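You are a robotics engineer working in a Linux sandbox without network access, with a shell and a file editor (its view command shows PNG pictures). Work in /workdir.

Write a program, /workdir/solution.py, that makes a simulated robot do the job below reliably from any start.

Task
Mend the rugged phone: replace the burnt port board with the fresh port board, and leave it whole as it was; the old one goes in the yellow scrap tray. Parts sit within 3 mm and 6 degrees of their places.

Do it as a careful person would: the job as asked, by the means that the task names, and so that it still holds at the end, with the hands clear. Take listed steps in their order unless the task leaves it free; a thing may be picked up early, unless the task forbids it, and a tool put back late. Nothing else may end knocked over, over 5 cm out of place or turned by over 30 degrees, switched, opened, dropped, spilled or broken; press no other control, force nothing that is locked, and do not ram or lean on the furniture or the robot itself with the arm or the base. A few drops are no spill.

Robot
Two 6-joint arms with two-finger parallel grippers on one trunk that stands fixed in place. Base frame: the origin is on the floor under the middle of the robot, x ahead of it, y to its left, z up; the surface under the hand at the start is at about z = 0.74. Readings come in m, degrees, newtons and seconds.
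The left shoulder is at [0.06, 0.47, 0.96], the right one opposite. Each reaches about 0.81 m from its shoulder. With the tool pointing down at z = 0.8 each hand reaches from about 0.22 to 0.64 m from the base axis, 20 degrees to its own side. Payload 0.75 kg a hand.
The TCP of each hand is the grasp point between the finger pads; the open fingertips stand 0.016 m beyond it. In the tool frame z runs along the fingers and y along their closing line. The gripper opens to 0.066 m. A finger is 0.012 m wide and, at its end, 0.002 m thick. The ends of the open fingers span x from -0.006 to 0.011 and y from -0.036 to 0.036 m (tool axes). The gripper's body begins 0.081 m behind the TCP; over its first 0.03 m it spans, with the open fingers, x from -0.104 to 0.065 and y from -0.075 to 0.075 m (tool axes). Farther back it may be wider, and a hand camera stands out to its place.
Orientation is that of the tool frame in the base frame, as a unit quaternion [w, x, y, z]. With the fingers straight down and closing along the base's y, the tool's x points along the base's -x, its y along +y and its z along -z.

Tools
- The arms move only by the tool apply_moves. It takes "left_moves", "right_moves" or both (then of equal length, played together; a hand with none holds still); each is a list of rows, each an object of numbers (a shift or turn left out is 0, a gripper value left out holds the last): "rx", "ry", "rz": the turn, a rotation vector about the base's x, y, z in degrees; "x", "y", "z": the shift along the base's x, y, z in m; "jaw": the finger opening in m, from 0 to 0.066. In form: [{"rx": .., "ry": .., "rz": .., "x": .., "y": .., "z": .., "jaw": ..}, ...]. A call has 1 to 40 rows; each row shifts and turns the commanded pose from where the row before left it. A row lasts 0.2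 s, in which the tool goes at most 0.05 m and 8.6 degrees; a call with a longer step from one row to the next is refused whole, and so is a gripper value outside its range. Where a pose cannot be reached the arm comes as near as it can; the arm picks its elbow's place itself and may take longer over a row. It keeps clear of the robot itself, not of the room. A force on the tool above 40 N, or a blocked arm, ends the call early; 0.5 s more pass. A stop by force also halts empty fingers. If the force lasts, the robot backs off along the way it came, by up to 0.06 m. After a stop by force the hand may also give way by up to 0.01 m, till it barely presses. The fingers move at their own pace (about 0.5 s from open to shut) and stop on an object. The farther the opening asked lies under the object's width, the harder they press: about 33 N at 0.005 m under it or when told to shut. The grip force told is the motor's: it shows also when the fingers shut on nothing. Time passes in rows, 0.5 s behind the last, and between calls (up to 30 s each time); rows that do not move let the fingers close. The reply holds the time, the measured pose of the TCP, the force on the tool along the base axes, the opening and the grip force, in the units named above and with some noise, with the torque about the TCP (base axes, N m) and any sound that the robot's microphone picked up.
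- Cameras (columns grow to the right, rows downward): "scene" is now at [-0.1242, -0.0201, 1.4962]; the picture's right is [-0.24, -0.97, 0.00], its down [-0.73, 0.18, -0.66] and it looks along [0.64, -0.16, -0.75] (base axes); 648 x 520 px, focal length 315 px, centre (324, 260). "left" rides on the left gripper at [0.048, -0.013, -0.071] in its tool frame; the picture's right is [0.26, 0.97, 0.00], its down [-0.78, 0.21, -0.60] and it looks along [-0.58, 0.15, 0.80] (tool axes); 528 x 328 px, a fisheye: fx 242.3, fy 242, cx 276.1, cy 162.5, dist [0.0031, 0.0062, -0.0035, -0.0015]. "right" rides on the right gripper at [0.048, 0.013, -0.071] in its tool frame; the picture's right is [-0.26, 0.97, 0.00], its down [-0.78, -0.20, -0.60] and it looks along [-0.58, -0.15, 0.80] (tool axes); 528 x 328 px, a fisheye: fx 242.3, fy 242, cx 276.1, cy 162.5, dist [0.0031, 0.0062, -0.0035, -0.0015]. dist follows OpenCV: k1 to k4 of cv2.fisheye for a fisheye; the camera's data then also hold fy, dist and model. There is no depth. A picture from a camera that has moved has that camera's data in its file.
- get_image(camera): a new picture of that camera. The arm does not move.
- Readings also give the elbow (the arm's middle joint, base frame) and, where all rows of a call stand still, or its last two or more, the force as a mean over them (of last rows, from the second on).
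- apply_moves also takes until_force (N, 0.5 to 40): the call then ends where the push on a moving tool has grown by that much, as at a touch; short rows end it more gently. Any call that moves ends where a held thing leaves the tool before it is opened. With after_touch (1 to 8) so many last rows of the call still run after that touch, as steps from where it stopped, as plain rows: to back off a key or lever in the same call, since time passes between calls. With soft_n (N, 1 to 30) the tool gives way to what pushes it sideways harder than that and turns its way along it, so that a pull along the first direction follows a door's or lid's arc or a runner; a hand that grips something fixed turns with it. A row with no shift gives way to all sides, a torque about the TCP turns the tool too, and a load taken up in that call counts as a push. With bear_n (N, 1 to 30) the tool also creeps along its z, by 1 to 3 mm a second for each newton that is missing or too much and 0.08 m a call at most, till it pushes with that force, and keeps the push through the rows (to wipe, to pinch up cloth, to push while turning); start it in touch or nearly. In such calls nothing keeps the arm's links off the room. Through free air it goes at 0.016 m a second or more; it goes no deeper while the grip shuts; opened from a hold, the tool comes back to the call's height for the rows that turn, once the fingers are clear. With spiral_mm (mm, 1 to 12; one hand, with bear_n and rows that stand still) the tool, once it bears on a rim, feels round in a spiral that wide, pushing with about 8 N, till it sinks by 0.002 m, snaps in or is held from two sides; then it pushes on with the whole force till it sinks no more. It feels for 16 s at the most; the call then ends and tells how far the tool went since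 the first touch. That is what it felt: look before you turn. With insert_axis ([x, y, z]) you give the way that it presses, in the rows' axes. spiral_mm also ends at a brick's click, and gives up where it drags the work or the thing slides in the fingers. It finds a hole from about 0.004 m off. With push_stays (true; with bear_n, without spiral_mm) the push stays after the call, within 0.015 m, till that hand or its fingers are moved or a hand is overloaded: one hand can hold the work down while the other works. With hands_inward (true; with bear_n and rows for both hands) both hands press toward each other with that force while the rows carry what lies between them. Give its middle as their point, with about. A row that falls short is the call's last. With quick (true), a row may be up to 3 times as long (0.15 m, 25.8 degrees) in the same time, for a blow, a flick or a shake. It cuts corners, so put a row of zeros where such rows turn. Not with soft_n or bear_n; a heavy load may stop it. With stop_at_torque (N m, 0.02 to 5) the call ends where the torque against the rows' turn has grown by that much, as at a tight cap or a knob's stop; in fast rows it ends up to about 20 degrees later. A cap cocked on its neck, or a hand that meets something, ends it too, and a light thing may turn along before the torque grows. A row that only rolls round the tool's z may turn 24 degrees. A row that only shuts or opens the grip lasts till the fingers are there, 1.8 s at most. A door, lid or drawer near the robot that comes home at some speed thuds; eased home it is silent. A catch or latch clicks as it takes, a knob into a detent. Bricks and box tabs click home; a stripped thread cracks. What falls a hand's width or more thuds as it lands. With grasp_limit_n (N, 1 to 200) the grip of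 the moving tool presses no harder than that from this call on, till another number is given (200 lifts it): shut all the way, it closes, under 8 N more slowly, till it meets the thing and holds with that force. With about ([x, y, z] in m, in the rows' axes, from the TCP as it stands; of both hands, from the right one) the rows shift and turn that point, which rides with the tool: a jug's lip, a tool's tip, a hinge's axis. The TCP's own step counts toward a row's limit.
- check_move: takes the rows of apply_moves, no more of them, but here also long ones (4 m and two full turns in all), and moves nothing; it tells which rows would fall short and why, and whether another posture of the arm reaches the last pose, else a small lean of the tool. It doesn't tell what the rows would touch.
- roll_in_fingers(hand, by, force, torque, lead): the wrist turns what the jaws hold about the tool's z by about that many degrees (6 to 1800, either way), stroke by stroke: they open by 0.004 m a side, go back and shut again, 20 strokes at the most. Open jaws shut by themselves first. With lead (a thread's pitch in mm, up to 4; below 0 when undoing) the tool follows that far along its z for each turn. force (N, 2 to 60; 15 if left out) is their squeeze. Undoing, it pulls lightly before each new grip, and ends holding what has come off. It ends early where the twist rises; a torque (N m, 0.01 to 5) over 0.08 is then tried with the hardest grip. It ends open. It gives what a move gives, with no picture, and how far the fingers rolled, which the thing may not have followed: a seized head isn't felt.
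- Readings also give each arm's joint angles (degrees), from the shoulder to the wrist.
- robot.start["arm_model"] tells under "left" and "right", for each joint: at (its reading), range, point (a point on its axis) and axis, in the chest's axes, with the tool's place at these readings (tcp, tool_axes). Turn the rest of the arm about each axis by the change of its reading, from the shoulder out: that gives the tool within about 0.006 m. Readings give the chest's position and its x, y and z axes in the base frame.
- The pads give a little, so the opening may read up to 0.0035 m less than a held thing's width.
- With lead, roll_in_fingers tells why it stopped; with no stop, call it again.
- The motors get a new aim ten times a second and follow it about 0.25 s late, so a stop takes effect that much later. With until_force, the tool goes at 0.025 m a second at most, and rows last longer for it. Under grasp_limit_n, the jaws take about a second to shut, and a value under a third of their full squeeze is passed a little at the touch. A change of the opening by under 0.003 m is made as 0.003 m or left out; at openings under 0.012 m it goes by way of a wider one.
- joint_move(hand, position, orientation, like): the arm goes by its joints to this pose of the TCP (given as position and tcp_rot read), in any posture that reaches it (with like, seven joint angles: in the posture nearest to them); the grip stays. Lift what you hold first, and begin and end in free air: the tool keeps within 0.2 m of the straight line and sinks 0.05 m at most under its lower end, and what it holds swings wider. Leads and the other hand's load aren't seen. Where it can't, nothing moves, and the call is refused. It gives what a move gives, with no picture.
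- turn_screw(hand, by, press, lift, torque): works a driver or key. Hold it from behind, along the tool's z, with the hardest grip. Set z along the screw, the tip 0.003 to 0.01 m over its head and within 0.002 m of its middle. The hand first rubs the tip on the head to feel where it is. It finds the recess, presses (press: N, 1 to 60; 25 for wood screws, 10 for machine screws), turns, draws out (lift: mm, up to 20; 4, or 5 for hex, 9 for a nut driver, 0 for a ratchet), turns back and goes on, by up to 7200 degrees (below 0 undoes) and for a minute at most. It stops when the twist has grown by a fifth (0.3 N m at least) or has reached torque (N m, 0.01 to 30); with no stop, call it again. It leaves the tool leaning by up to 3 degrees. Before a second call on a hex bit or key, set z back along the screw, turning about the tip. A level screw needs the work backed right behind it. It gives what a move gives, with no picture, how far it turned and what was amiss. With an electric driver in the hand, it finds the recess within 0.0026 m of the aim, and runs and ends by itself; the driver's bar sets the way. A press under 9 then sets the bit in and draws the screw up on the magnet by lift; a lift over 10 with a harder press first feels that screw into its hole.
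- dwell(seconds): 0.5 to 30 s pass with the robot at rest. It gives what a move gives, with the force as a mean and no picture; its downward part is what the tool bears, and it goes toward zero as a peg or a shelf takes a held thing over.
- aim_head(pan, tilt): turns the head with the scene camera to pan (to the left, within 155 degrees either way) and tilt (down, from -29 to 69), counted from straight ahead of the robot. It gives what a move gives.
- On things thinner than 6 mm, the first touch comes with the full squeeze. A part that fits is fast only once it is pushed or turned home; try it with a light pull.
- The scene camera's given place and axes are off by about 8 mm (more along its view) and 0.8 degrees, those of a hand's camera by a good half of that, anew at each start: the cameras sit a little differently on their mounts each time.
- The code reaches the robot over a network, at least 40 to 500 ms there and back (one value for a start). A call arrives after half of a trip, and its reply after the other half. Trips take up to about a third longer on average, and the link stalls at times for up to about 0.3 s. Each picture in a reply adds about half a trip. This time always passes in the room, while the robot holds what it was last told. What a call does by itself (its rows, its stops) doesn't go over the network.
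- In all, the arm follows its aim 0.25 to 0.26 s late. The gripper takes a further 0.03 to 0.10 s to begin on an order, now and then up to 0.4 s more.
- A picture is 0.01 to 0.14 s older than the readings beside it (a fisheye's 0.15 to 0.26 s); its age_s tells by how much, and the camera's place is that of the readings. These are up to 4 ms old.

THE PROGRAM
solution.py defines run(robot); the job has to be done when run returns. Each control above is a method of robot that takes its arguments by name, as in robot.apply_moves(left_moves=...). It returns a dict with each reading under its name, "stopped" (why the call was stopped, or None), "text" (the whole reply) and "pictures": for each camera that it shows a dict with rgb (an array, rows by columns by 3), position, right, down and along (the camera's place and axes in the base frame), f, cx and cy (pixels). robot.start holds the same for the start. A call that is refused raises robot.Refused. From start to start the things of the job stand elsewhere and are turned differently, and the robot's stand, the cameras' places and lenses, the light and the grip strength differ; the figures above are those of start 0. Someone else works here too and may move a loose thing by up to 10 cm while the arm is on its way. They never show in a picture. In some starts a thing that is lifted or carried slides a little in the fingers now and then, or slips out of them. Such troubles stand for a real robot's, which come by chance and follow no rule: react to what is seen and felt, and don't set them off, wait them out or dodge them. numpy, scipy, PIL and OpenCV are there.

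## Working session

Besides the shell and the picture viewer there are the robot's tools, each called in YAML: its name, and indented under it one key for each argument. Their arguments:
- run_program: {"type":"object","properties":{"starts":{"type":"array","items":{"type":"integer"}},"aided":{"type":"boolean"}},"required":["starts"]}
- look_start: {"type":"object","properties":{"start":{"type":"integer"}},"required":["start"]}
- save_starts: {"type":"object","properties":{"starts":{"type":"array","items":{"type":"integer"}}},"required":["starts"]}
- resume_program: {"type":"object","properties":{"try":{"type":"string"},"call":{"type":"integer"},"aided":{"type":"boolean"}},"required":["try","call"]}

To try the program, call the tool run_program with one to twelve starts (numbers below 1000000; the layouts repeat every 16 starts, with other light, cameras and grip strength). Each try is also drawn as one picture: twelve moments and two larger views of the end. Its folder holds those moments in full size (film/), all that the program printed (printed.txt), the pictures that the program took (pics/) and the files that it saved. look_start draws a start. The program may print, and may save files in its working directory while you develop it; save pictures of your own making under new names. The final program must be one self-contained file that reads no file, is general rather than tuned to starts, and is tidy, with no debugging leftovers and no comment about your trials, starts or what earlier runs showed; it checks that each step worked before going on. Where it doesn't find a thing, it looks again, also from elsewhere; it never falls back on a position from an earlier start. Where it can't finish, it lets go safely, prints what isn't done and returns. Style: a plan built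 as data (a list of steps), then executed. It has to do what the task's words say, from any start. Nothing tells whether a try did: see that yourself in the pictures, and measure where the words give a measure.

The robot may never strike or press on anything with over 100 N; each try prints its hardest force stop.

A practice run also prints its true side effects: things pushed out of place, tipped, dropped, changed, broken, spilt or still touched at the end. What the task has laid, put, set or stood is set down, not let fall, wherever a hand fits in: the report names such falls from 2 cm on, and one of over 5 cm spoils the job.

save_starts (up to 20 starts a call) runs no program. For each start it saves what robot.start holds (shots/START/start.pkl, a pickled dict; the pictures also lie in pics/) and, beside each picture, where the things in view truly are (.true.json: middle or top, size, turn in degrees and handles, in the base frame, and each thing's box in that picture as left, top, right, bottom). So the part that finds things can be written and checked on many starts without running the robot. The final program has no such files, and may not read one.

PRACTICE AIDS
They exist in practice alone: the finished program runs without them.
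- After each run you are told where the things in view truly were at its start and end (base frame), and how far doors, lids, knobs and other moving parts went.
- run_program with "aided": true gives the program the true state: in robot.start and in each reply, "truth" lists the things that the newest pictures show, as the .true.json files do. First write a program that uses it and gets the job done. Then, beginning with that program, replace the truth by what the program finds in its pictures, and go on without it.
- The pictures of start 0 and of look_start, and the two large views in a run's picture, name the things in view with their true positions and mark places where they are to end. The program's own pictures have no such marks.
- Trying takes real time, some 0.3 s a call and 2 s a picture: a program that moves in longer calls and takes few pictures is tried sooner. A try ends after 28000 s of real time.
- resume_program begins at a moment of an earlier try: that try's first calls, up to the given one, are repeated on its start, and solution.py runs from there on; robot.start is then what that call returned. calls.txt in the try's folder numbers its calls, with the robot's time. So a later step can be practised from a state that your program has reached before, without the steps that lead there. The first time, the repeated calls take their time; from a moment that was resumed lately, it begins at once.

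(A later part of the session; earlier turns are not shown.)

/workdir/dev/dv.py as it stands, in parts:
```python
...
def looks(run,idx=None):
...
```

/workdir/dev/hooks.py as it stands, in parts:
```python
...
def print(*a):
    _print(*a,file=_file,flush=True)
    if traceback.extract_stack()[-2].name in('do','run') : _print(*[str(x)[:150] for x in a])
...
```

```bash
cd /workdir && python3 - <<'EOF'
import pickle,glob,numpy as np
for r in ['030_start16','032_start23','035_start29','036_start32','036_start37','036_start41','046_start5']:
    D=pickle.load(open(f'runs/{r}/looks.pkl','rb')); last={}
    for i,L in enumerate(D['looks']):
        for t in L['truth'] or []:
            if 'centre' not in t or 'yaw' not in t: continue
            n=t['name']; c=np.array(t['centre'])
            if n in last and np.linalg.norm(c[:2]-last[n][0][:2])>0.012 and abs(c[2]-last[n][0][2])<0.02 and c[2]<0.757 and last[n][0][2]<0.757: print(r,i,L['tag'],n,last[n],c,t['yaw'])
            last[n]=(c,t['yaw'])
EOF
```

```text
030_start16 2 take yellow plug (array([ 0.822, -0.133,  0.745]), -180.0) [ 0.878 -0.133  0.745] 180.0
030_start16 3 take yellow plug (array([ 0.878, -0.133,  0.745]), 180.0) [ 0.822 -0.133  0.745] -180.0
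030_start16 3 take yellow plug (array([ 0.822, -0.133,  0.745]), -180.0) [ 0.878 -0.133  0.745] 180.0
030_start16 4 take yellow plug (array([ 0.878, -0.133,  0.745]), 180.0) [ 0.822 -0.133  0.745] -180.0
030_start16 4 take yellow plug (array([ 0.822, -0.133,  0.745]), -180.0) [ 0.878 -0.133  0.745] 180.0
030_start16 5 take yellow plug (array([ 0.878, -0.133,  0.745]), 180.0) [ 0.822 -0.133  0.745] -180.0
030_start16 5 take yellow plug (array([ 0.822, -0.133,  0.745]), -180.0) [ 0.878 -0.133  0.745] 180.0
030_start16 6 take yellow plug (array([ 0.878, -0.133,  0.745]), 180.0) [ 0.822 -0.133  0.745] -180.0
030_start16 6 take yellow plug (array([ 0.822, -0.133,  0.745]), -180.0) [ 0.878 -0.133  0.745] 180.0
030_start16 7 take yellow plug (array([ 0.878, -0.133,  0.745]), 180.0) [ 0.822 -0.133  0.745] -180.0
030_start16 7 take yellow plug (array([ 0.822, -0.133,  0.745]), -180.0) [ 0.878 -0.133  0.745] 180.0
030_start16 8 lay_aside yellow plug (array([ 0.878, -0.133,  0.745]), 180.0) [ 0.822 -0.133  0.745] -180.0
030_start16 8 lay_aside yellow plug (array([ 0.822, -0.133,  0.745]), -180.0) [ 0.878 -0.133  0.745] 180.0
030_start16 8 lay_aside blue plug (array([ 0.922, -0.129,  0.744]), -180.0) [ 0.978 -0.13   0.744] 180.0
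030_start16 9 set_down yellow plug (array([ 0.878, -0.133,  0.745]), 180.0) [ 0.822 -0.133  0.745] -180.0
030_start16 9 set_down yellow plug (array([ 0.822, -0.133,  0.745]), -180.0) [ 0.878 -0.133  0.745] 180.0
030_start16 9 set_down blue plug (array([ 0.978, -0.13 ,  0.744]), 180.0) [ 0.922 -0.129  0.744] -180.0
030_start16 9 set_down blue plug (array([ 0.922, -0.129,  0.744]), -180.0) [ 0.978 -0.13   0.744] 180.0
030_start16 10 set_down yellow plug (array([ 0.878, -0.133,  0.745]), 180.0) [ 0.822 -0.133  0.745] -180.0
030_start16 10 set_down yellow plug (array([ 0.822, -0.133,  0.745]), -180.0) [ 0.878 -0.133  0.745] 180.0
030_start16 10 set_down blue plug (array([ 0.978, -0.13 ,  0.744]), 180.0) [ 0.922 -0.129  0.744] -180.0
030_start16 10 set_down blue plug (array([ 0.922, -0.129,  0.744]), -180.0) [ 0.978 -0.13   0.744] 180.0
030_start16 11 set_down yellow plug (array([ 0.878, -0.133,  0.745]), 180.0) [ 0.822 -0.133  0.745] -180.0
030_start16 11 set_down yellow plug (array([ 0.822, -0.133,  0.745]), -180.0) [ 0.878 -0.133  0.745] 180.0
030_start16 11 set_down blue plug (array([ 0.978, -0.13 ,  0.744]), 180.0) [ 0.922 -0.129  0.744] -180.0
030_start16 11 set_down blue plug (array([ 0.922, -0.129,  0.744]), -180.0) [ 0.978 -0.13   0.744] 180.0
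030_start16 12 take yellow plug (array([ 0.878, -0.133,  0.745]), 180.0) [ 0.822 -0.133  0.745] -180.0
030_start16 12 take yellow plug (array([ 0.822, -0.133,  0.745]), -180.0) [ 0.878 -0.133  0.745] 180.0
030_start16 12 take blue plug (array([ 0.978, -0.13 ,  0.744]), 180.0) [ 0.922 -0.129  0.744] -180.0
030_start16 13 take yellow plug (array([ 0.878, -0.133,  0.745]), 180.0) [ 0.822 -0.133  0.745] -180.0
030_start16 13 take yellow plug (array([ 0.822, -0.133,  0.745]), -180.0) [ 0.878 -0.133  0.745] 180.0
030_start16 14 take yellow plug (array([ 0.878, -0.133,  0.745]), 180.0) [ 0.822 -0.133  0.745] -180.0
030_start16 14 take yellow plug (array([ 0.822, -0.133,  0.745]), -180.0) [ 0.878 -0.133  0.745] 180.0
030_start16 15 take yellow plug (array([ 0.878, -0.133,  0.745]), 180.0) [ 0.822 -0.133  0.745] -180.0
030_start16 15 take yellow plug (array([ 0.822, -0.133,  0.745]), -180.0) [ 0.878 -0.133  0.745] 180.0
030_start16 16 take yellow plug (array([ 0.878, -0.133,  0.745]), 180.0) [ 0.822 -0.133  0.745] -180.0
030_start16 16 take yellow plug (array([ 0.822, -0.133,  0.745]), -180.0) [ 0.878 -0.133  0.745] 180.0
030_start16 17 take yellow plug (array([ 0.878, -0.133,  0.745]), 180.0) [ 0.822 -0.133  0.745] -180.0
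030_start16 17 take yellow plug (array([ 0.822, -0.133,  0.745]), -180.0) [ 0.878 -0.133  0.745] 180.0
030_start16 18 lay_aside yellow plug (array([ 0.878, -0.133,  0.745]), 180.0) [ 0.822 -0.133  0.745] -180.0
030_start16 18 lay_aside yellow plug (array([ 0.822, -0.133,  0.745]), -180.0) [ 0.878 -0.133  0.745] 180.0
030_start16 19 set_down yellow plug (array([ 0.878, -0.133,  0.745]), 180.0) [ 0.822 -0.133  0.745] -180.0
030_start16 19 set_down yellow plug (array([ 0.822, -0.133,  0.745]), -180.0) [ 0.878 -0.133  0.745] 180.0
030_start16 20 set_down yellow plug (array([ 0.878, -0.133,  0.745]), 180.0) [ 0.822 -0.133  0.745] -180.0
030_start16 20 set_down yellow plug (array([ 0.822, -0.133,  0.745]), -180.0) [ 0.878 -0.133  0.745] 180.0
030_start16 21 set_down yellow plug (array([ 0.878, -0.133,  0.745]), 180.0) [ 0.822 -0.133  0.745] -180.0
030_start16 21 set_down yellow plug (array([ 0.822, -0.133,  0.745]), -180.0) [ 0.878 -0.133  0.745] 180.0
030_start16 22 take yellow plug (array([ 0.878, -0.133,  0.745]), 180.0) [ 0.822 -0.133  0.745] -180.0
030_start16 22 take yellow plug (array([ 0.822, -0.133,  0.745]), -180.0) [ 0.878 -0.133  0.745] 180.0
030_start16 23 take yellow plug (array([ 0.878, -0.133,  0.745]), 180.0) [ 0.822 -0.133  0.745] -180.0
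030_start16 23 take yellow plug (array([ 0.822, -0.133,  0.745]), -180.0) [ 0.878 -0.133  0.745] 180.0
030_start16 24 take yellow plug (array([ 0.878, -0.133,  0.745]), 180.0) [ 0.822 -0.133  0.745] -180.0
030_start16 24 take yellow plug (array([ 0.822, -0.133,  0.745]), -180.0) [ 0.878 -0.133  0.745] 180.0
030_start16 25 take yellow plug (array([ 0.878, -0.133,  0.745]), 180.0) [ 0.822 -0.133  0.745] -180.0
030_start16 25 take yellow plug (array([ 0.822, -0.133,  0.745]), -180.0) [ 0.878 -0.133  0.745] 180.0
030_start16 26 take yellow plug (array([ 0.878, -0.133,  0.745]), 180.0) [ 0.822 -0.133  0.745] -180.0
030_start16 26 take yellow plug (array([ 0.822, -0.133,  0.745]), -180.0) [ 0.878 -0.133  0.745] 180.0
030_start16 27 take yellow plug (array([ 0.878, -0.133,  0.745]), 180.0) [ 0.822 -0.133  0.745] -180.0
030_start16 27 take yellow plug (array([ 0.822, -0.133,  0.745]), -180.0) [ 0.878 -0.133  0.745] 180.0
030_start16 28 lay_aside yellow plug (array([ 0.878, -0.133,  0.745]), 180.0) [ 0.822 -0.133  0.745] -180.0
030_start16 32 take yellow plug (array([ 0.822, -0.133,  0.745]), -180.0) [ 0.878 -0.133  0.745] 180.0
030_start16 33 take yellow plug (array([ 0.878, -0.133,  0.745]), 180.0) [ 0.822 -0.133  0.745] -180.0
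030_start16 33 take yellow plug (array([ 0.822, -0.133,  0.745]), -180.0) [ 0.878 -0.133  0.745] 180.0
030_start16 34 take yellow plug (array([ 0.878, -0.133,  0.745]), 180.0) [ 0.822 -0.133  0.745] -180.0
030_start16 34 take yellow plug (array([ 0.822, -0.133,  0.745]), -180.0) [ 0.878 -0.133  0.745] 180.0
030_start16 35 take yellow plug (array([ 0.878, -0.133,  0.745]), 180.0) [ 0.822 -0.133  0.745] -180.0
030_start16 35 take yellow plug (array([ 0.822, -0.133,  0.745]), -180.0) [ 0.878 -0.133  0.745] 180.0
030_start16 36 take yellow plug (array([ 0.878, -0.133,  0.745]), 180.0) [ 0.822 -0.133  0.745] -180.0
030_start16 36 take yellow plug (array([ 0.822, -0.133,  0.745]), -180.0) [ 0.878 -0.133  0.745] 180.0
030_start16 37 take yellow plug (array([ 0.878, -0.133,  0.745]), 180.0) [ 0.822 -0.133  0.745] -180.0
030_start16 37 take yellow plug (array([ 0.822, -0.133,  0.745]), -180.0) [ 0.878 -0.133  0.745] 180.0
032_start23 2 take yellow plug (array([ 0.822, -0.133,  0.745]), -180.0) [ 0.878 -0.133  0.745] 180.0
032_start23 3 take yellow plug (array([ 0.878, -0.133,  0.745]), 180.0) [ 0.822 -0.133  0.745] -180.0
032_start23 3 take yellow plug (array([ 0.822, -0.133,  0.745]), -180.0) [ 0.878 -0.133  0.745] 180.0
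032_start23 4 take yellow plug (array([ 0.878, -0.133,  0.745]), 180.0) [ 0.822 -0.133  0.745] -180.0
032_start23 4 take yellow plug (array([ 0.822, -0.133,  0.745]), -180.0) [ 0.878 -0.133  0.745] 180.0
032_start23 5 take yellow plug (array([ 0.878, -0.133,  0.745]), 180.0) [ 0.822 -0.133  0.745] -180.0
032_start23 5 take yellow plug (array([ 0.822, -0.133,  0.745]), -180.0) [ 0.878 -0.133  0.745] 180.0
032_start23 6 hold yellow plug (array([ 0.878, -0.133,  0.745]), 180.0) [ 0.822 -0.133  0.745] -180.0
032_start23 6 hold yellow plug (array([ 0.822, -0.133,  0.745]), -180.0) [ 0.878 -0.133  0.745] 180.0
032_start23 7 take yellow plug (array([ 0.878, -0.133,  0.745]), 180.0) [ 0.822 -0.133  0.745] -180.0
032_start23 7 take yellow plug (array([ 0.822, -0.133,  0.745]), -180.0) [ 0.878 -0.133  0.745] 180.0
032_start23 8 lay_aside yellow plug (array([ 0.878, -0.133,  0.745]), 180.0) [ 0.822 -0.133  0.745] -180.0
032_start23 8 lay_aside yellow plug (array([ 0.822, -0.133,  0.745]), -180.0) [ 0.878 -0.133  0.745] 180.0
032_start23 9 set_down yellow plug (array([ 0.878, -0.133,  0.745]), 180.0) [ 0.822 -0.133  0.745] -180.0
032_start23 9 set_down yellow plug (array([ 0.822, -0.133,  0.745]), -180.0) [ 0.878 -0.133  0.745] 180.0
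032_start23 10 set_down yellow plug (array([ 0.878, -0.133,  0.745]), 180.0) [ 0.822 -0.133  0.745] -180.0
032_start23 10 set_down yellow plug (array([ 0.822, -0.133,  0.745]), -180.0) [ 0.878 -0.133  0.745] 180.0
032_start23 11 set_down yellow plug (array([ 0.878, -0.133,  0.745]), 180.0) [ 0.822 -0.133  0.745] -180.0
032_start23 11 set_down yellow plug (array([ 0.822, -0.133,  0.745]), -180.0) [ 0.878 -0.133  0.745] 180.0
032_start23 12 take yellow plug (array([ 0.878, -0.133,  0.745]), 180.0) [ 0.822 -0.133  0.745] -180.0
032_start23 12 take yellow plug (array([ 0.822, -0.133,  0.745]), -180.0) [ 0.878 -0.133  0.745] 180.0
032_start23 13 take yellow plug (array([ 0.878, -0.133,  0.745]), 180.0) [ 0.822 -0.133  0.745] -180.0
032_start23 13 take yellow plug (array([ 0.822, -0.133,  0.745]), -180.0) [ 0.878 -0.133  0.745] 180.0
032_start23 14 take yellow plug (array([ 0.878, -0.133,  0.745]), 180.0) [ 0.822 -0.133  0.745] -180.0
032_start23 14 take yellow plug (array([ 0.822, -0.133,  0.745]), -180.0) [ 0.878 -0.133  0.745] 180.0
032_start23 15 take yellow plug (array([ 0.878, -0.133,  0.745]), 180.0) [ 0.822 -0.133  0.745] -180.0
032_start23 15 take yellow plug (array([ 0.822, -0.133,  0.745]), -180.0) [ 0.878 -0.133  0.745] 180.0
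032_start23 16 hold yellow plug (array([ 0.878, -0.133,  0.745]), 180.0) [ 0.822 -0.133  0.745] -180.0
032_start23 16 hold yellow plug (array([ 0.822, -0.133,  0.745]), -180.0) [ 0.878 -0.133  0.745] 180.0
032_start23 17 take yellow plug (array([ 0.878, -0.133,  0.745]), 180.0) [ 0.822 -0.133  0.745] -180.0
032_start23 17 take yellow plug (array([ 0.822, -0.133,  0.745]), -180.0) [ 0.878 -0.133  0.745] 180.0
032_start23 19 set_down yellow plug (array([ 0.878, -0.133,  0.745]), 180.0) [ 0.822 -0.133  0.745] -180.0
032_start23 22 take yellow plug (array([ 0.822, -0.133,  0.745]), -180.0) [ 0.878 -0.133  0.745] 180.0
032_start23 23 take yellow plug (array([ 0.878, -0.133,  0.745]), 180.0) [ 0.822 -0.133  0.745] -180.0
032_start23 23 take yellow plug (array([ 0.822, -0.133,  0.745]), -180.0) [ 0.878 -0.133  0.745] 180.0
032_start23 24 take yellow plug (array([ 0.878, -0.133,  0.745]), 180.0) [ 0.822 -0.133  0.745] -180.0
032_start23 24 take yellow plug (array([ 0.822, -0.133,  0.745]), -180.0) [ 0.878 -0.133  0.745] 180.0
032_start23 25 take yellow plug (array([ 0.878, -0.133,  0.745]), 180.0) [ 0.822 -0.133  0.745] -180.0
032_start23 25 take yellow plug (array([ 0.822, -0.133,  0.745]), -180.0) [ 0.878 -0.133  0.745] 180.0
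032_start23 26 hold yellow plug (array([ 0.878, -0.133,  0.745]), 180.0) [ 0.822 -0.133  0.745] -180.0
032_start23 26 hold yellow plug (array([ 0.822, -0.133,  0.745]), -180.0) [ 0.878 -0.133  0.745] 180.0
032_start23 27 take yellow plug (array([ 0.878, -0.133,  0.745]), 180.0) [ 0.822 -0.133  0.745] -180.0
032_start23 27 take yellow plug (array([ 0.822, -0.133,  0.745]), -180.0) [ 0.878 -0.133  0.745] 180.0
032_start23 28 lay_aside yellow plug (array([ 0.878, -0.133,  0.745]), 180.0) [ 0.822 -0.133  0.745] -180.0
032_start23 32 take yellow plug (array([ 0.822, -0.133,  0.745]), -180.0) [ 0.878 -0.133  0.745] 180.0
032_start23 33 take yellow plug (array([ 0.878, -0.133,  0.745]), 180.0) [ 0.822 -0.133  0.745] -180.0
032_start23 33 take yellow plug (array([ 0.822, -0.133,  0.745]), -180.0) [ 0.878 -0.133  0.745] 180.0
032_start23 34 take yellow plug (array([ 0.878, -0.133,  0.745]), 180.0) [ 0.822 -0.133  0.745] -180.0
032_start23 34 take yellow plug (array([ 0.822, -0.133,  0.745]), -180.0) [ 0.878 -0.133  0.745] 180.0
032_start23 35 take yellow plug (array([ 0.878, -0.133,  0.745]), 180.0) [ 0.822 -0.133  0.745] -180.0
032_start23 35 take yellow plug (array([ 0.822, -0.133,  0.745]), -180.0) [ 0.878 -0.133  0.745] 180.0
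032_start23 36 hold yellow plug (array([ 0.878, -0.133,  0.745]), 180.0) [ 0.822 -0.133  0.745] -180.0
032_start23 36 hold yellow plug (array([ 0.822, -0.133,  0.745]), -180.0) [ 0.878 -0.133  0.745] 180.0
032_start23 37 take yellow plug (array([ 0.878, -0.133,  0.745]), 180.0) [ 0.822 -0.133  0.745] -180.0
032_start23 37 take yellow plug (array([ 0.822, -0.133,  0.745]), -180.0) [ 0.878 -0.133  0.745] 180.0
032_start23 49 put_in yellow plug (array([ 0.878, -0.133,  0.745]), 180.0) [ 0.822 -0.133  0.745] -180.0
032_start23 49 put_in yellow plug (array([ 0.822, -0.133,  0.745]), -180.0) [ 0.878 -0.133  0.745] 180.0
032_start23 50 put_in yellow plug (array([ 0.878, -0.133,  0.745]), 180.0) [ 0.822 -0.133  0.745] -180.0
032_start23 50 put_in yellow plug (array([ 0.822, -0.133,  0.745]), -180.0) [ 0.878 -0.133  0.745] 180.0
032_start23 51 put_in yellow plug (array([ 0.878, -0.133,  0.745]), 180.0) [ 0.822 -0.133  0.745] -180.0
032_start23 51 put_in yellow plug (array([ 0.822, -0.133,  0.745]), -180.0) [ 0.878 -0.133  0.745] 180.0
032_start23 52 examine yellow plug (array([ 0.878, -0.133,  0.745]), 180.0) [ 0.822 -0.133  0.745] -180.0
032_start23 52 examine yellow plug (array([ 0.822, -0.133,  0.745]), -180.0) [ 0.878 -0.133  0.745] 180.0
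032_start23 53 examine yellow plug (array([ 0.878, -0.133,  0.745]), 180.0) [ 0.822 -0.133  0.745] -180.0
032_start23 53 examine yellow plug (array([ 0.822, -0.133,  0.745]), -180.0) [ 0.878 -0.133  0.745] 180.0
032_start23 54 take speaker module (array([ 0.41 , -0.059,  0.744]), 119.0) [ 0.415 -0.005  0.744] 119.0
032_start23 54 take yellow plug (array([ 0.878, -0.133,  0.745]), 180.0) [ 0.822 -0.133  0.745] -180.0
032_start23 62 put_in yellow plug (array([ 0.822, -0.133,  0.745]), -180.0) [ 0.878 -0.133  0.745] 180.0
032_start23 63 put_in yellow plug (array([ 0.878, -0.133,  0.745]), 180.0) [ 0.822 -0.133  0.745] -180.0
032_start23 63 put_in yellow plug (array([ 0.822, -0.133,  0.745]), -180.0) [ 0.878 -0.133  0.745] 180.0
032_start23 64 put_in yellow plug (array([ 0.878, -0.133,  0.745]), 180.0) [ 0.822 -0.133  0.745] -180.0
032_start23 64 put_in yellow plug (array([ 0.822, -0.133,  0.745]), -180.0) [ 0.878 -0.133  0.745] 180.0
032_start23 65 examine yellow plug (array([ 0.878, -0.133,  0.745]), 180.0) [ 0.822 -0.133  0.745] -180.0
032_start23 65 examine yellow plug (array([ 0.822, -0.133,  0.745]), -180.0) [ 0.878 -0.133  0.745] 180.0
< truncated lines 146-644 >
....133  0.745] 180.0
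036_start41 49 put_in yellow plug (array([ 0.878, -0.133,  0.745]), 180.0) [ 0.822 -0.133  0.745] -180.0
036_start41 49 put_in yellow plug (array([ 0.822, -0.133,  0.745]), -180.0) [ 0.878 -0.133  0.745] 180.0
036_start41 50 put_in yellow plug (array([ 0.878, -0.133,  0.745]), 180.0) [ 0.822 -0.133  0.745] -180.0
036_start41 50 put_in yellow plug (array([ 0.822, -0.133,  0.745]), -180.0) [ 0.878 -0.133  0.745] 180.0
036_start41 51 put_in yellow plug (array([ 0.878, -0.133,  0.745]), 180.0) [ 0.822 -0.133  0.745] -180.0
036_start41 51 put_in yellow plug (array([ 0.822, -0.133,  0.745]), -180.0) [ 0.878 -0.133  0.745] 180.0
036_start41 52 examine yellow plug (array([ 0.878, -0.133,  0.745]), 180.0) [ 0.822 -0.133  0.745] -180.0
036_start41 52 examine yellow plug (array([ 0.822, -0.133,  0.745]), -180.0) [ 0.878 -0.133  0.745] 180.0
036_start41 53 examine yellow plug (array([ 0.878, -0.133,  0.745]), 180.0) [ 0.822 -0.133  0.745] -180.0
036_start41 53 examine yellow plug (array([ 0.822, -0.133,  0.745]), -180.0) [ 0.878 -0.133  0.745] 180.0
036_start41 54 take large battery (array([ 0.392, -0.01 ,  0.745]), -120.0) [0.332 0.017 0.745] -120.0
036_start41 54 take yellow plug (array([ 0.878, -0.133,  0.745]), 180.0) [ 0.822 -0.133  0.745] -180.0
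036_start41 60 put_in yellow plug (array([ 0.822, -0.133,  0.745]), -180.0) [ 0.878 -0.133  0.745] 180.0
036_start41 61 put_in yellow plug (array([ 0.878, -0.133,  0.745]), 180.0) [ 0.822 -0.133  0.745] -180.0
036_start41 61 put_in yellow plug (array([ 0.822, -0.133,  0.745]), -180.0) [ 0.878 -0.133  0.745] 180.0
036_start41 62 put_in yellow plug (array([ 0.878, -0.133,  0.745]), 180.0) [ 0.822 -0.133  0.745] -180.0
036_start41 62 put_in yellow plug (array([ 0.822, -0.133,  0.745]), -180.0) [ 0.878 -0.133  0.745] 180.0
036_start41 63 examine yellow plug (array([ 0.878, -0.133,  0.745]), 180.0) [ 0.822 -0.133  0.745] -180.0
036_start41 63 examine yellow plug (array([ 0.822, -0.133,  0.745]), -180.0) [ 0.878 -0.133  0.745] 180.0
036_start41 64 examine yellow plug (array([ 0.878, -0.133,  0.745]), 180.0) [ 0.822 -0.133  0.745] -180.0
036_start41 64 examine yellow plug (array([ 0.822, -0.133,  0.745]), -180.0) [ 0.878 -0.133  0.745] 180.0
036_start41 65 take yellow plug (array([ 0.878, -0.133,  0.745]), 180.0) [ 0.822 -0.133  0.745] -180.0
036_start41 73 put_in yellow plug (array([ 0.822, -0.133,  0.745]), -180.0) [ 0.878 -0.133  0.745] 180.0
036_start41 74 put_in yellow plug (array([ 0.878, -0.133,  0.745]), 180.0) [ 0.822 -0.133  0.745] -180.0
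036_start41 74 put_in yellow plug (array([ 0.822, -0.133,  0.745]), -180.0) [ 0.878 -0.133  0.745] 180.0
036_start41 75 put_in yellow plug (array([ 0.878, -0.133,  0.745]), 180.0) [ 0.822 -0.133  0.745] -180.0
036_start41 75 put_in yellow plug (array([ 0.822, -0.133,  0.745]), -180.0) [ 0.878 -0.133  0.745] 180.0
036_start41 76 examine yellow plug (array([ 0.878, -0.133,  0.745]), 180.0) [ 0.822 -0.133  0.745] -180.0
036_start41 76 examine yellow plug (array([ 0.822, -0.133,  0.745]), -180.0) [ 0.878 -0.133  0.745] 180.0
036_start41 77 examine yellow plug (array([ 0.878, -0.133,  0.745]), 180.0) [ 0.822 -0.133  0.745] -180.0
036_start41 77 examine yellow plug (array([ 0.822, -0.133,  0.745]), -180.0) [ 0.878 -0.133  0.745] 180.0
036_start41 78 take yellow plug (array([ 0.878, -0.133,  0.745]), 180.0) [ 0.822 -0.133  0.745] -180.0
036_start41 78 take yellow plug (array([ 0.822, -0.133,  0.745]), -180.0) [ 0.878 -0.133  0.745] 180.0
036_start41 78 take blue plug (array([ 0.922, -0.129,  0.744]), -180.0) [ 0.978 -0.13   0.744] 180.0
036_start41 79 take yellow plug (array([ 0.878, -0.133,  0.745]), 180.0) [ 0.822 -0.133  0.745] -180.0
036_start41 79 take yellow plug (array([ 0.822, -0.133,  0.745]), -180.0) [ 0.878 -0.133  0.745] 180.0
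036_start41 79 take blue plug (array([ 0.978, -0.13 ,  0.744]), 180.0) [ 0.922 -0.129  0.744] -180.0
036_start41 79 take blue plug (array([ 0.922, -0.129,  0.744]), -180.0) [ 0.978 -0.13   0.744] 180.0
036_start41 80 take yellow plug (array([ 0.878, -0.133,  0.745]), 180.0) [ 0.822 -0.133  0.745] -180.0
036_start41 80 take yellow plug (array([ 0.822, -0.133,  0.745]), -180.0) [ 0.878 -0.133  0.745] 180.0
036_start41 80 take blue plug (array([ 0.978, -0.13 ,  0.744]), 180.0) [ 0.922 -0.129  0.744] -180.0
036_start41 80 take blue plug (array([ 0.922, -0.129,  0.744]), -180.0) [ 0.978 -0.13   0.744] 180.0
036_start41 81 take yellow plug (array([ 0.878, -0.133,  0.745]), 180.0) [ 0.822 -0.133  0.745] -180.0
036_start41 81 take yellow plug (array([ 0.822, -0.133,  0.745]), -180.0) [ 0.878 -0.133  0.745] 180.0
036_start41 81 take blue plug (array([ 0.978, -0.13 ,  0.744]), 180.0) [ 0.922 -0.129  0.744] -180.0
036_start41 81 take blue plug (array([ 0.922, -0.129,  0.744]), -180.0) [ 0.978 -0.13   0.744] 180.0
036_start41 82 hold yellow plug (array([ 0.878, -0.133,  0.745]), 180.0) [ 0.822 -0.133  0.745] -180.0
036_start41 82 hold yellow plug (array([ 0.822, -0.133,  0.745]), -180.0) [ 0.878 -0.133  0.745] 180.0
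036_start41 82 hold blue plug (array([ 0.978, -0.13 ,  0.744]), 180.0) [ 0.922 -0.129  0.744] -180.0
036_start41 82 hold blue plug (array([ 0.922, -0.129,  0.744]), -180.0) [ 0.978 -0.13   0.744] 180.0
036_start41 83 take yellow plug (array([ 0.878, -0.133,  0.745]), 180.0) [ 0.822 -0.133  0.745] -180.0
036_start41 83 take yellow plug (array([ 0.822, -0.133,  0.745]), -180.0) [ 0.878 -0.133  0.745] 180.0
036_start41 83 take blue plug (array([ 0.978, -0.13 ,  0.744]), 180.0) [ 0.922 -0.129  0.744] -180.0
036_start41 83 take blue plug (array([ 0.922, -0.129,  0.744]), -180.0) [ 0.978 -0.13   0.744] 180.0
036_start41 84 put_in yellow plug (array([ 0.878, -0.133,  0.745]), 180.0) [ 0.822 -0.133  0.745] -180.0
036_start41 84 put_in yellow plug (array([ 0.822, -0.133,  0.745]), -180.0) [ 0.878 -0.133  0.745] 180.0
036_start41 84 put_in blue plug (array([ 0.978, -0.13 ,  0.744]), 180.0) [ 0.922 -0.129  0.744] -180.0
036_start41 85 put_in yellow plug (array([ 0.878, -0.133,  0.745]), 180.0) [ 0.822 -0.133  0.745] -180.0
036_start41 85 put_in yellow plug (array([ 0.822, -0.133,  0.745]), -180.0) [ 0.878 -0.133  0.745] 180.0
036_start41 86 put_in yellow plug (array([ 0.878, -0.133,  0.745]), 180.0) [ 0.822 -0.133  0.745] -180.0
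036_start41 86 put_in yellow plug (array([ 0.822, -0.133,  0.745]), -180.0) [ 0.878 -0.133  0.745] 180.0
036_start41 87 examine yellow plug (array([ 0.878, -0.133,  0.745]), 180.0) [ 0.822 -0.133  0.745] -180.0
036_start41 87 examine yellow plug (array([ 0.822, -0.133,  0.745]), -180.0) [ 0.878 -0.133  0.745] 180.0
036_start41 88 examine yellow plug (array([ 0.878, -0.133,  0.745]), 180.0) [ 0.822 -0.133  0.745] -180.0
036_start41 88 examine yellow plug (array([ 0.822, -0.133,  0.745]), -180.0) [ 0.878 -0.133  0.745] 180.0
036_start41 89 close_up yellow plug (array([ 0.878, -0.133,  0.745]), 180.0) [ 0.822 -0.133  0.745] -180.0
036_start41 89 close_up yellow plug (array([ 0.822, -0.133,  0.745]), -180.0) [ 0.878 -0.133  0.745] 180.0
036_start41 90 close_up yellow plug (array([ 0.878, -0.133,  0.745]), 180.0) [ 0.822 -0.133  0.745] -180.0
036_start41 90 close_up yellow plug (array([ 0.822, -0.133,  0.745]), -180.0) [ 0.878 -0.133  0.745] 180.0
046_start5 2 take yellow plug (array([ 0.822, -0.133,  0.745]), -180.0) [ 0.878 -0.133  0.745] 180.0
046_start5 3 take yellow plug (array([ 0.878, -0.133,  0.745]), 180.0) [ 0.822 -0.133  0.745] -180.0
046_start5 3 take yellow plug (array([ 0.822, -0.133,  0.745]), -180.0) [ 0.878 -0.133  0.745] 180.0
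046_start5 4 take yellow plug (array([ 0.878, -0.133,  0.745]), 180.0) [ 0.822 -0.133  0.745] -180.0
046_start5 4 take yellow plug (array([ 0.822, -0.133,  0.745]), -180.0) [ 0.878 -0.133  0.745] 180.0
046_start5 5 take yellow plug (array([ 0.878, -0.133,  0.745]), 180.0) [ 0.822 -0.133  0.745] -180.0
046_start5 5 take yellow plug (array([ 0.822, -0.133,  0.745]), -180.0) [ 0.878 -0.133  0.745] 180.0
046_start5 6 hold yellow plug (array([ 0.878, -0.133,  0.745]), 180.0) [ 0.822 -0.133  0.745] -180.0
046_start5 6 hold yellow plug (array([ 0.822, -0.133,  0.745]), -180.0) [ 0.878 -0.133  0.745] 180.0
046_start5 7 take yellow plug (array([ 0.878, -0.133,  0.745]), 180.0) [ 0.822 -0.133  0.745] -180.0
046_start5 7 take yellow plug (array([ 0.822, -0.133,  0.745]), -180.0) [ 0.878 -0.133  0.745] 180.0
046_start5 8 lay_aside yellow plug (array([ 0.878, -0.133,  0.745]), 180.0) [ 0.822 -0.133  0.745] -180.0
046_start5 8 lay_aside yellow plug (array([ 0.822, -0.133,  0.745]), -180.0) [ 0.878 -0.133  0.745] 180.0
046_start5 8 lay_aside blue plug (array([ 0.922, -0.129,  0.744]), -180.0) [ 0.978 -0.13   0.744] 180.0
046_start5 9 set_down yellow plug (array([ 0.878, -0.133,  0.745]), 180.0) [ 0.822 -0.133  0.745] -180.0
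046_start5 9 set_down yellow plug (array([ 0.822, -0.133,  0.745]), -180.0) [ 0.878 -0.133  0.745] 180.0
046_start5 9 set_down blue plug (array([ 0.978, -0.13 ,  0.744]), 180.0) [ 0.922 -0.129  0.744] -180.0
046_start5 9 set_down blue plug (array([ 0.922, -0.129,  0.744]), -180.0) [ 0.978 -0.13   0.744] 180.0
046_start5 10 set_down yellow plug (array([ 0.878, -0.133,  0.745]), 180.0) [ 0.822 -0.133  0.745] -180.0
046_start5 10 set_down yellow plug (array([ 0.822, -0.133,  0.745]), -180.0) [ 0.878 -0.133  0.745] 180.0
046_start5 10 set_down blue plug (array([ 0.978, -0.13 ,  0.744]), 180.0) [ 0.922 -0.129  0.744] -180.0
046_start5 10 set_down blue plug (array([ 0.922, -0.129,  0.744]), -180.0) [ 0.978 -0.13   0.744] 180.0
046_start5 11 set_down yellow plug (array([ 0.878, -0.133,  0.745]), 180.0) [ 0.822 -0.133  0.745] -180.0
046_start5 11 set_down yellow plug (array([ 0.822, -0.133,  0.745]), -180.0) [ 0.878 -0.133  0.745] 180.0
046_start5 11 set_down blue plug (array([ 0.978, -0.13 ,  0.744]), 180.0) [ 0.922 -0.129  0.744] -180.0
046_start5 11 set_down blue plug (array([ 0.922, -0.129,  0.744]), -180.0) [ 0.978 -0.13   0.744] 180.0
046_start5 12 take yellow plug (array([ 0.878, -0.133,  0.745]), 180.0) [ 0.822 -0.133  0.745] -180.0
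046_start5 12 take yellow plug (array([ 0.822, -0.133,  0.745]), -180.0) [ 0.878 -0.133  0.745] 180.0
046_start5 12 take blue plug (array([ 0.978, -0.13 ,  0.744]), 180.0) [ 0.922 -0.129  0.744] -180.0
046_start5 13 take yellow plug (array([ 0.878, -0.133,  0.745]), 180.0) [ 0.822 -0.133  0.745] -180.0
046_start5 13 take yellow plug (array([ 0.822, -0.133,  0.745]), -180.0) [ 0.878 -0.133  0.745] 180.0
046_start5 14 take yellow plug (array([ 0.878, -0.133,  0.745]), 180.0) [ 0.822 -0.133  0.745] -180.0
046_start5 14 take yellow plug (array([ 0.822, -0.133,  0.745]), -180.0) [ 0.878 -0.133  0.745] 180.0
046_start5 15 take yellow plug (array([ 0.878, -0.133,  0.745]), 180.0) [ 0.822 -0.133  0.745] -180.0
046_start5 15 take yellow plug (array([ 0.822, -0.133,  0.745]), -180.0) [ 0.878 -0.133  0.745] 180.0
046_start5 16 hold yellow plug (array([ 0.878, -0.133,  0.745]), 180.0) [ 0.822 -0.133  0.745] -180.0
046_start5 16 hold yellow plug (array([ 0.822, -0.133,  0.745]), -180.0) [ 0.878 -0.133  0.745] 180.0
046_start5 17 take yellow plug (array([ 0.878, -0.133,  0.745]), 180.0) [ 0.822 -0.133  0.745] -180.0
046_start5 17 take yellow plug (array([ 0.822, -0.133,  0.745]), -180.0) [ 0.878 -0.133  0.745] 180.0
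046_start5 18 lay_aside yellow plug (array([ 0.878, -0.133,  0.745]), 180.0) [ 0.822 -0.133  0.745] -180.0
046_start5 30 take yellow plug (array([ 0.822, -0.133,  0.745]), -180.0) [ 0.878 -0.133  0.745] 180.0
046_start5 31 take yellow plug (array([ 0.878, -0.133,  0.745]), 180.0) [ 0.822 -0.133  0.745] -180.0
046_start5 31 take yellow plug (array([ 0.822, -0.133,  0.745]), -180.0) [ 0.878 -0.133  0.745] 180.0
046_start5 32 take yellow plug (array([ 0.878, -0.133,  0.745]), 180.0) [ 0.822 -0.133  0.745] -180.0
046_start5 32 take yellow plug (array([ 0.822, -0.133,  0.745]), -180.0) [ 0.878 -0.133  0.745] 180.0
046_start5 33 take yellow plug (array([ 0.878, -0.133,  0.745]), 180.0) [ 0.822 -0.133  0.745] -180.0
046_start5 33 take yellow plug (array([ 0.822, -0.133,  0.745]), -180.0) [ 0.878 -0.133  0.745] 180.0
046_start5 34 hold yellow plug (array([ 0.878, -0.133,  0.745]), 180.0) [ 0.822 -0.133  0.745] -180.0
046_start5 34 hold yellow plug (array([ 0.822, -0.133,  0.745]), -180.0) [ 0.878 -0.133  0.745] 180.0
046_start5 35 take yellow plug (array([ 0.878, -0.133,  0.745]), 180.0) [ 0.822 -0.133  0.745] -180.0
046_start5 35 take yellow plug (array([ 0.822, -0.133,  0.745]), -180.0) [ 0.878 -0.133  0.745] 180.0
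046_start5 36 lay_aside yellow plug (array([ 0.878, -0.133,  0.745]), 180.0) [ 0.822 -0.133  0.745] -180.0
046_start5 48 take yellow plug (array([ 0.822, -0.133,  0.745]), -180.0) [ 0.878 -0.133  0.745] 180.0
046_start5 49 take yellow plug (array([ 0.878, -0.133,  0.745]), 180.0) [ 0.822 -0.133  0.745] -180.0
046_start5 49 take yellow plug (array([ 0.822, -0.133,  0.745]), -180.0) [ 0.878 -0.133  0.745] 180.0
046_start5 50 take yellow plug (array([ 0.878, -0.133,  0.745]), 180.0) [ 0.822 -0.133  0.745] -180.0
046_start5 50 take yellow plug (array([ 0.822, -0.133,  0.745]), -180.0) [ 0.878 -0.133  0.745] 180.0
046_start5 51 take yellow plug (array([ 0.878, -0.133,  0.745]), 180.0) [ 0.822 -0.133  0.745] -180.0
046_start5 51 take yellow plug (array([ 0.822, -0.133,  0.745]), -180.0) [ 0.878 -0.133  0.745] 180.0
046_start5 52 hold yellow plug (array([ 0.878, -0.133,  0.745]), 180.0) [ 0.822 -0.133  0.745] -180.0
046_start5 52 hold yellow plug (array([ 0.822, -0.133,  0.745]), -180.0) [ 0.878 -0.133  0.745] 180.0
046_start5 53 take yellow plug (array([ 0.878, -0.133,  0.745]), 180.0) [ 0.822 -0.133  0.745] -180.0
046_start5 53 take yellow plug (array([ 0.822, -0.133,  0.745]), -180.0) [ 0.878 -0.133  0.745] 180.0
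046_start5 55 examine yellow plug (array([ 0.878, -0.133,  0.745]), 180.0) [ 0.822 -0.133  0.745] -180.0
046_start5 85 put_in yellow plug (array([ 0.822, -0.133,  0.745]), -180.0) [ 0.878 -0.133  0.745] 180.0
046_start5 86 put_in yellow plug (array([ 0.878, -0.133,  0.745]), 180.0) [ 0.822 -0.133  0.745] -180.0
046_start5 86 put_in yellow plug (array([ 0.822, -0.133,  0.745]), -180.0) [ 0.878 -0.133  0.745] 180.0
046_start5 87 put_in yellow plug (array([ 0.878, -0.133,  0.745]), 180.0) [ 0.822 -0.133  0.745] -180.0
046_start5 87 put_in yellow plug (array([ 0.822, -0.133,  0.745]), -180.0) [ 0.878 -0.133  0.745] 180.0
046_start5 88 examine yellow plug (array([ 0.878, -0.133,  0.745]), 180.0) [ 0.822 -0.133  0.745] -180.0
046_start5 88 examine yellow plug (array([ 0.822, -0.133,  0.745]), -180.0) [ 0.878 -0.133  0.745] 180.0
046_start5 89 examine yellow plug (array([ 0.878, -0.133,  0.745]), 180.0) [ 0.822 -0.133  0.745] -180.0
046_start5 89 examine yellow plug (array([ 0.822, -0.133,  0.745]), -180.0) [ 0.878 -0.133  0.745] 180.0
046_start5 90 take yellow plug (array([ 0.878, -0.133,  0.745]), 180.0) [ 0.822 -0.133  0.745] -180.0
046_start5 91 find speaker module (array([ 0.418, -0.021,  0.744]), -180.0) [0.499 0.023 0.744] -179.0
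```

```bash
cd /workdir && grep -h refit_askew runs/03[4-6]*/log.txt runs/046*/log.txt | python3 -c "
import sys,re,collections,numpy as np
d=collections.defaultdict(list)
for l in sys.stdin:
    m=re.search(r'refit_askew (.*?) ([\d.]+)/(\d+)',l); d[m[1]].append(float(m[2]))
for k,v in d.items(): print(k,len(v),np.sort(v)[:6],np.median(v))
"; grep -n -A12 "DROP burnt" runs/046_start5/log.txt | cut -c1-150 | head -30; cat dev/ed.py
```

```text
fresh board 22 [0.79 0.79 0.79 0.79 0.79 0.81] 0.845
speaker 21 [0.64 0.65 0.66 0.66 0.67 0.67] 0.7
battery 21 [0.78 0.78 0.79 0.8  0.8  0.8 ] 0.82
cover 26 [0.91 0.94 0.97 0.98 0.98 0.98] 0.99
burnt board 3 [0.47 0.47 0.62] 0.47
148:      DROP burnt board at [-136.  -55.   38.    0.   -1.   -0.] w 0.0
149-      lose burnt board
150-put the burnt board in the tray: the burnt board slipped out of the fingers
151-  286 #186 L54 find tips [-224.1  -55.3  112.5] dc [-0.2  0.  -1.   0.2  0.   0.1] hold:0.98/307 phon:0.82/881 cove:0.91/390 tray:0.99/182 boar:1.
152-         refit burnt board 0.29/101 [-111.3  -57.8   15.     0.     0.   -85.9] 
153-         refit burnt board 0.21/91 [-113.   -56.1   14.8    0.    -0.    91.3] 
154-         refit burnt board 0.16/102 [-110.8  -75.8   15.     0.     0.   -87.4] 
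155-         refit burnt board 0.13/93 [-54.  -56.1  -0.    0.   -0.   88.7] 
156-         refit burnt board 0.47/86 [-129.8  -39.7   15.     0.     0.    -0.7] 
157-         refit burnt board 0.16/91 [ -54.1  -54.8   -0.     0.     0.  -102.1] 
158-      locate burnt board [ 370.4 -177.2  765.     0.     0.    -0.8]
159-  291 #189 L55 examine tips [-118.1  -40.5   43.9] dc [-0.5  1.   0.6  0.   0.2  0.4] hold:0.99/240 phon:0.80/613 cove:0.85/337 tray:0.85/104 boar
160-  294 #191 L56 examine tips [-158.9  -39.2   48.8] dc [-0.5  0.8  0.2  0.1  0.1  0. ] hold:0.99/257 phon:0.76/711 cove:0.85/333 tray:0.84/148 boar
def sub(path, old, new, count=1):
    s=open(path).read()
    assert old in s, (path, old)
    open(path,'w').write(s.replace(old,new,count))
A,B,C,D,E,F,G=[f'/workdir/src/{n}.py' for n in 'a_geom b_model c_vision d_arm e_bench f_hand g_job'.split()]
```

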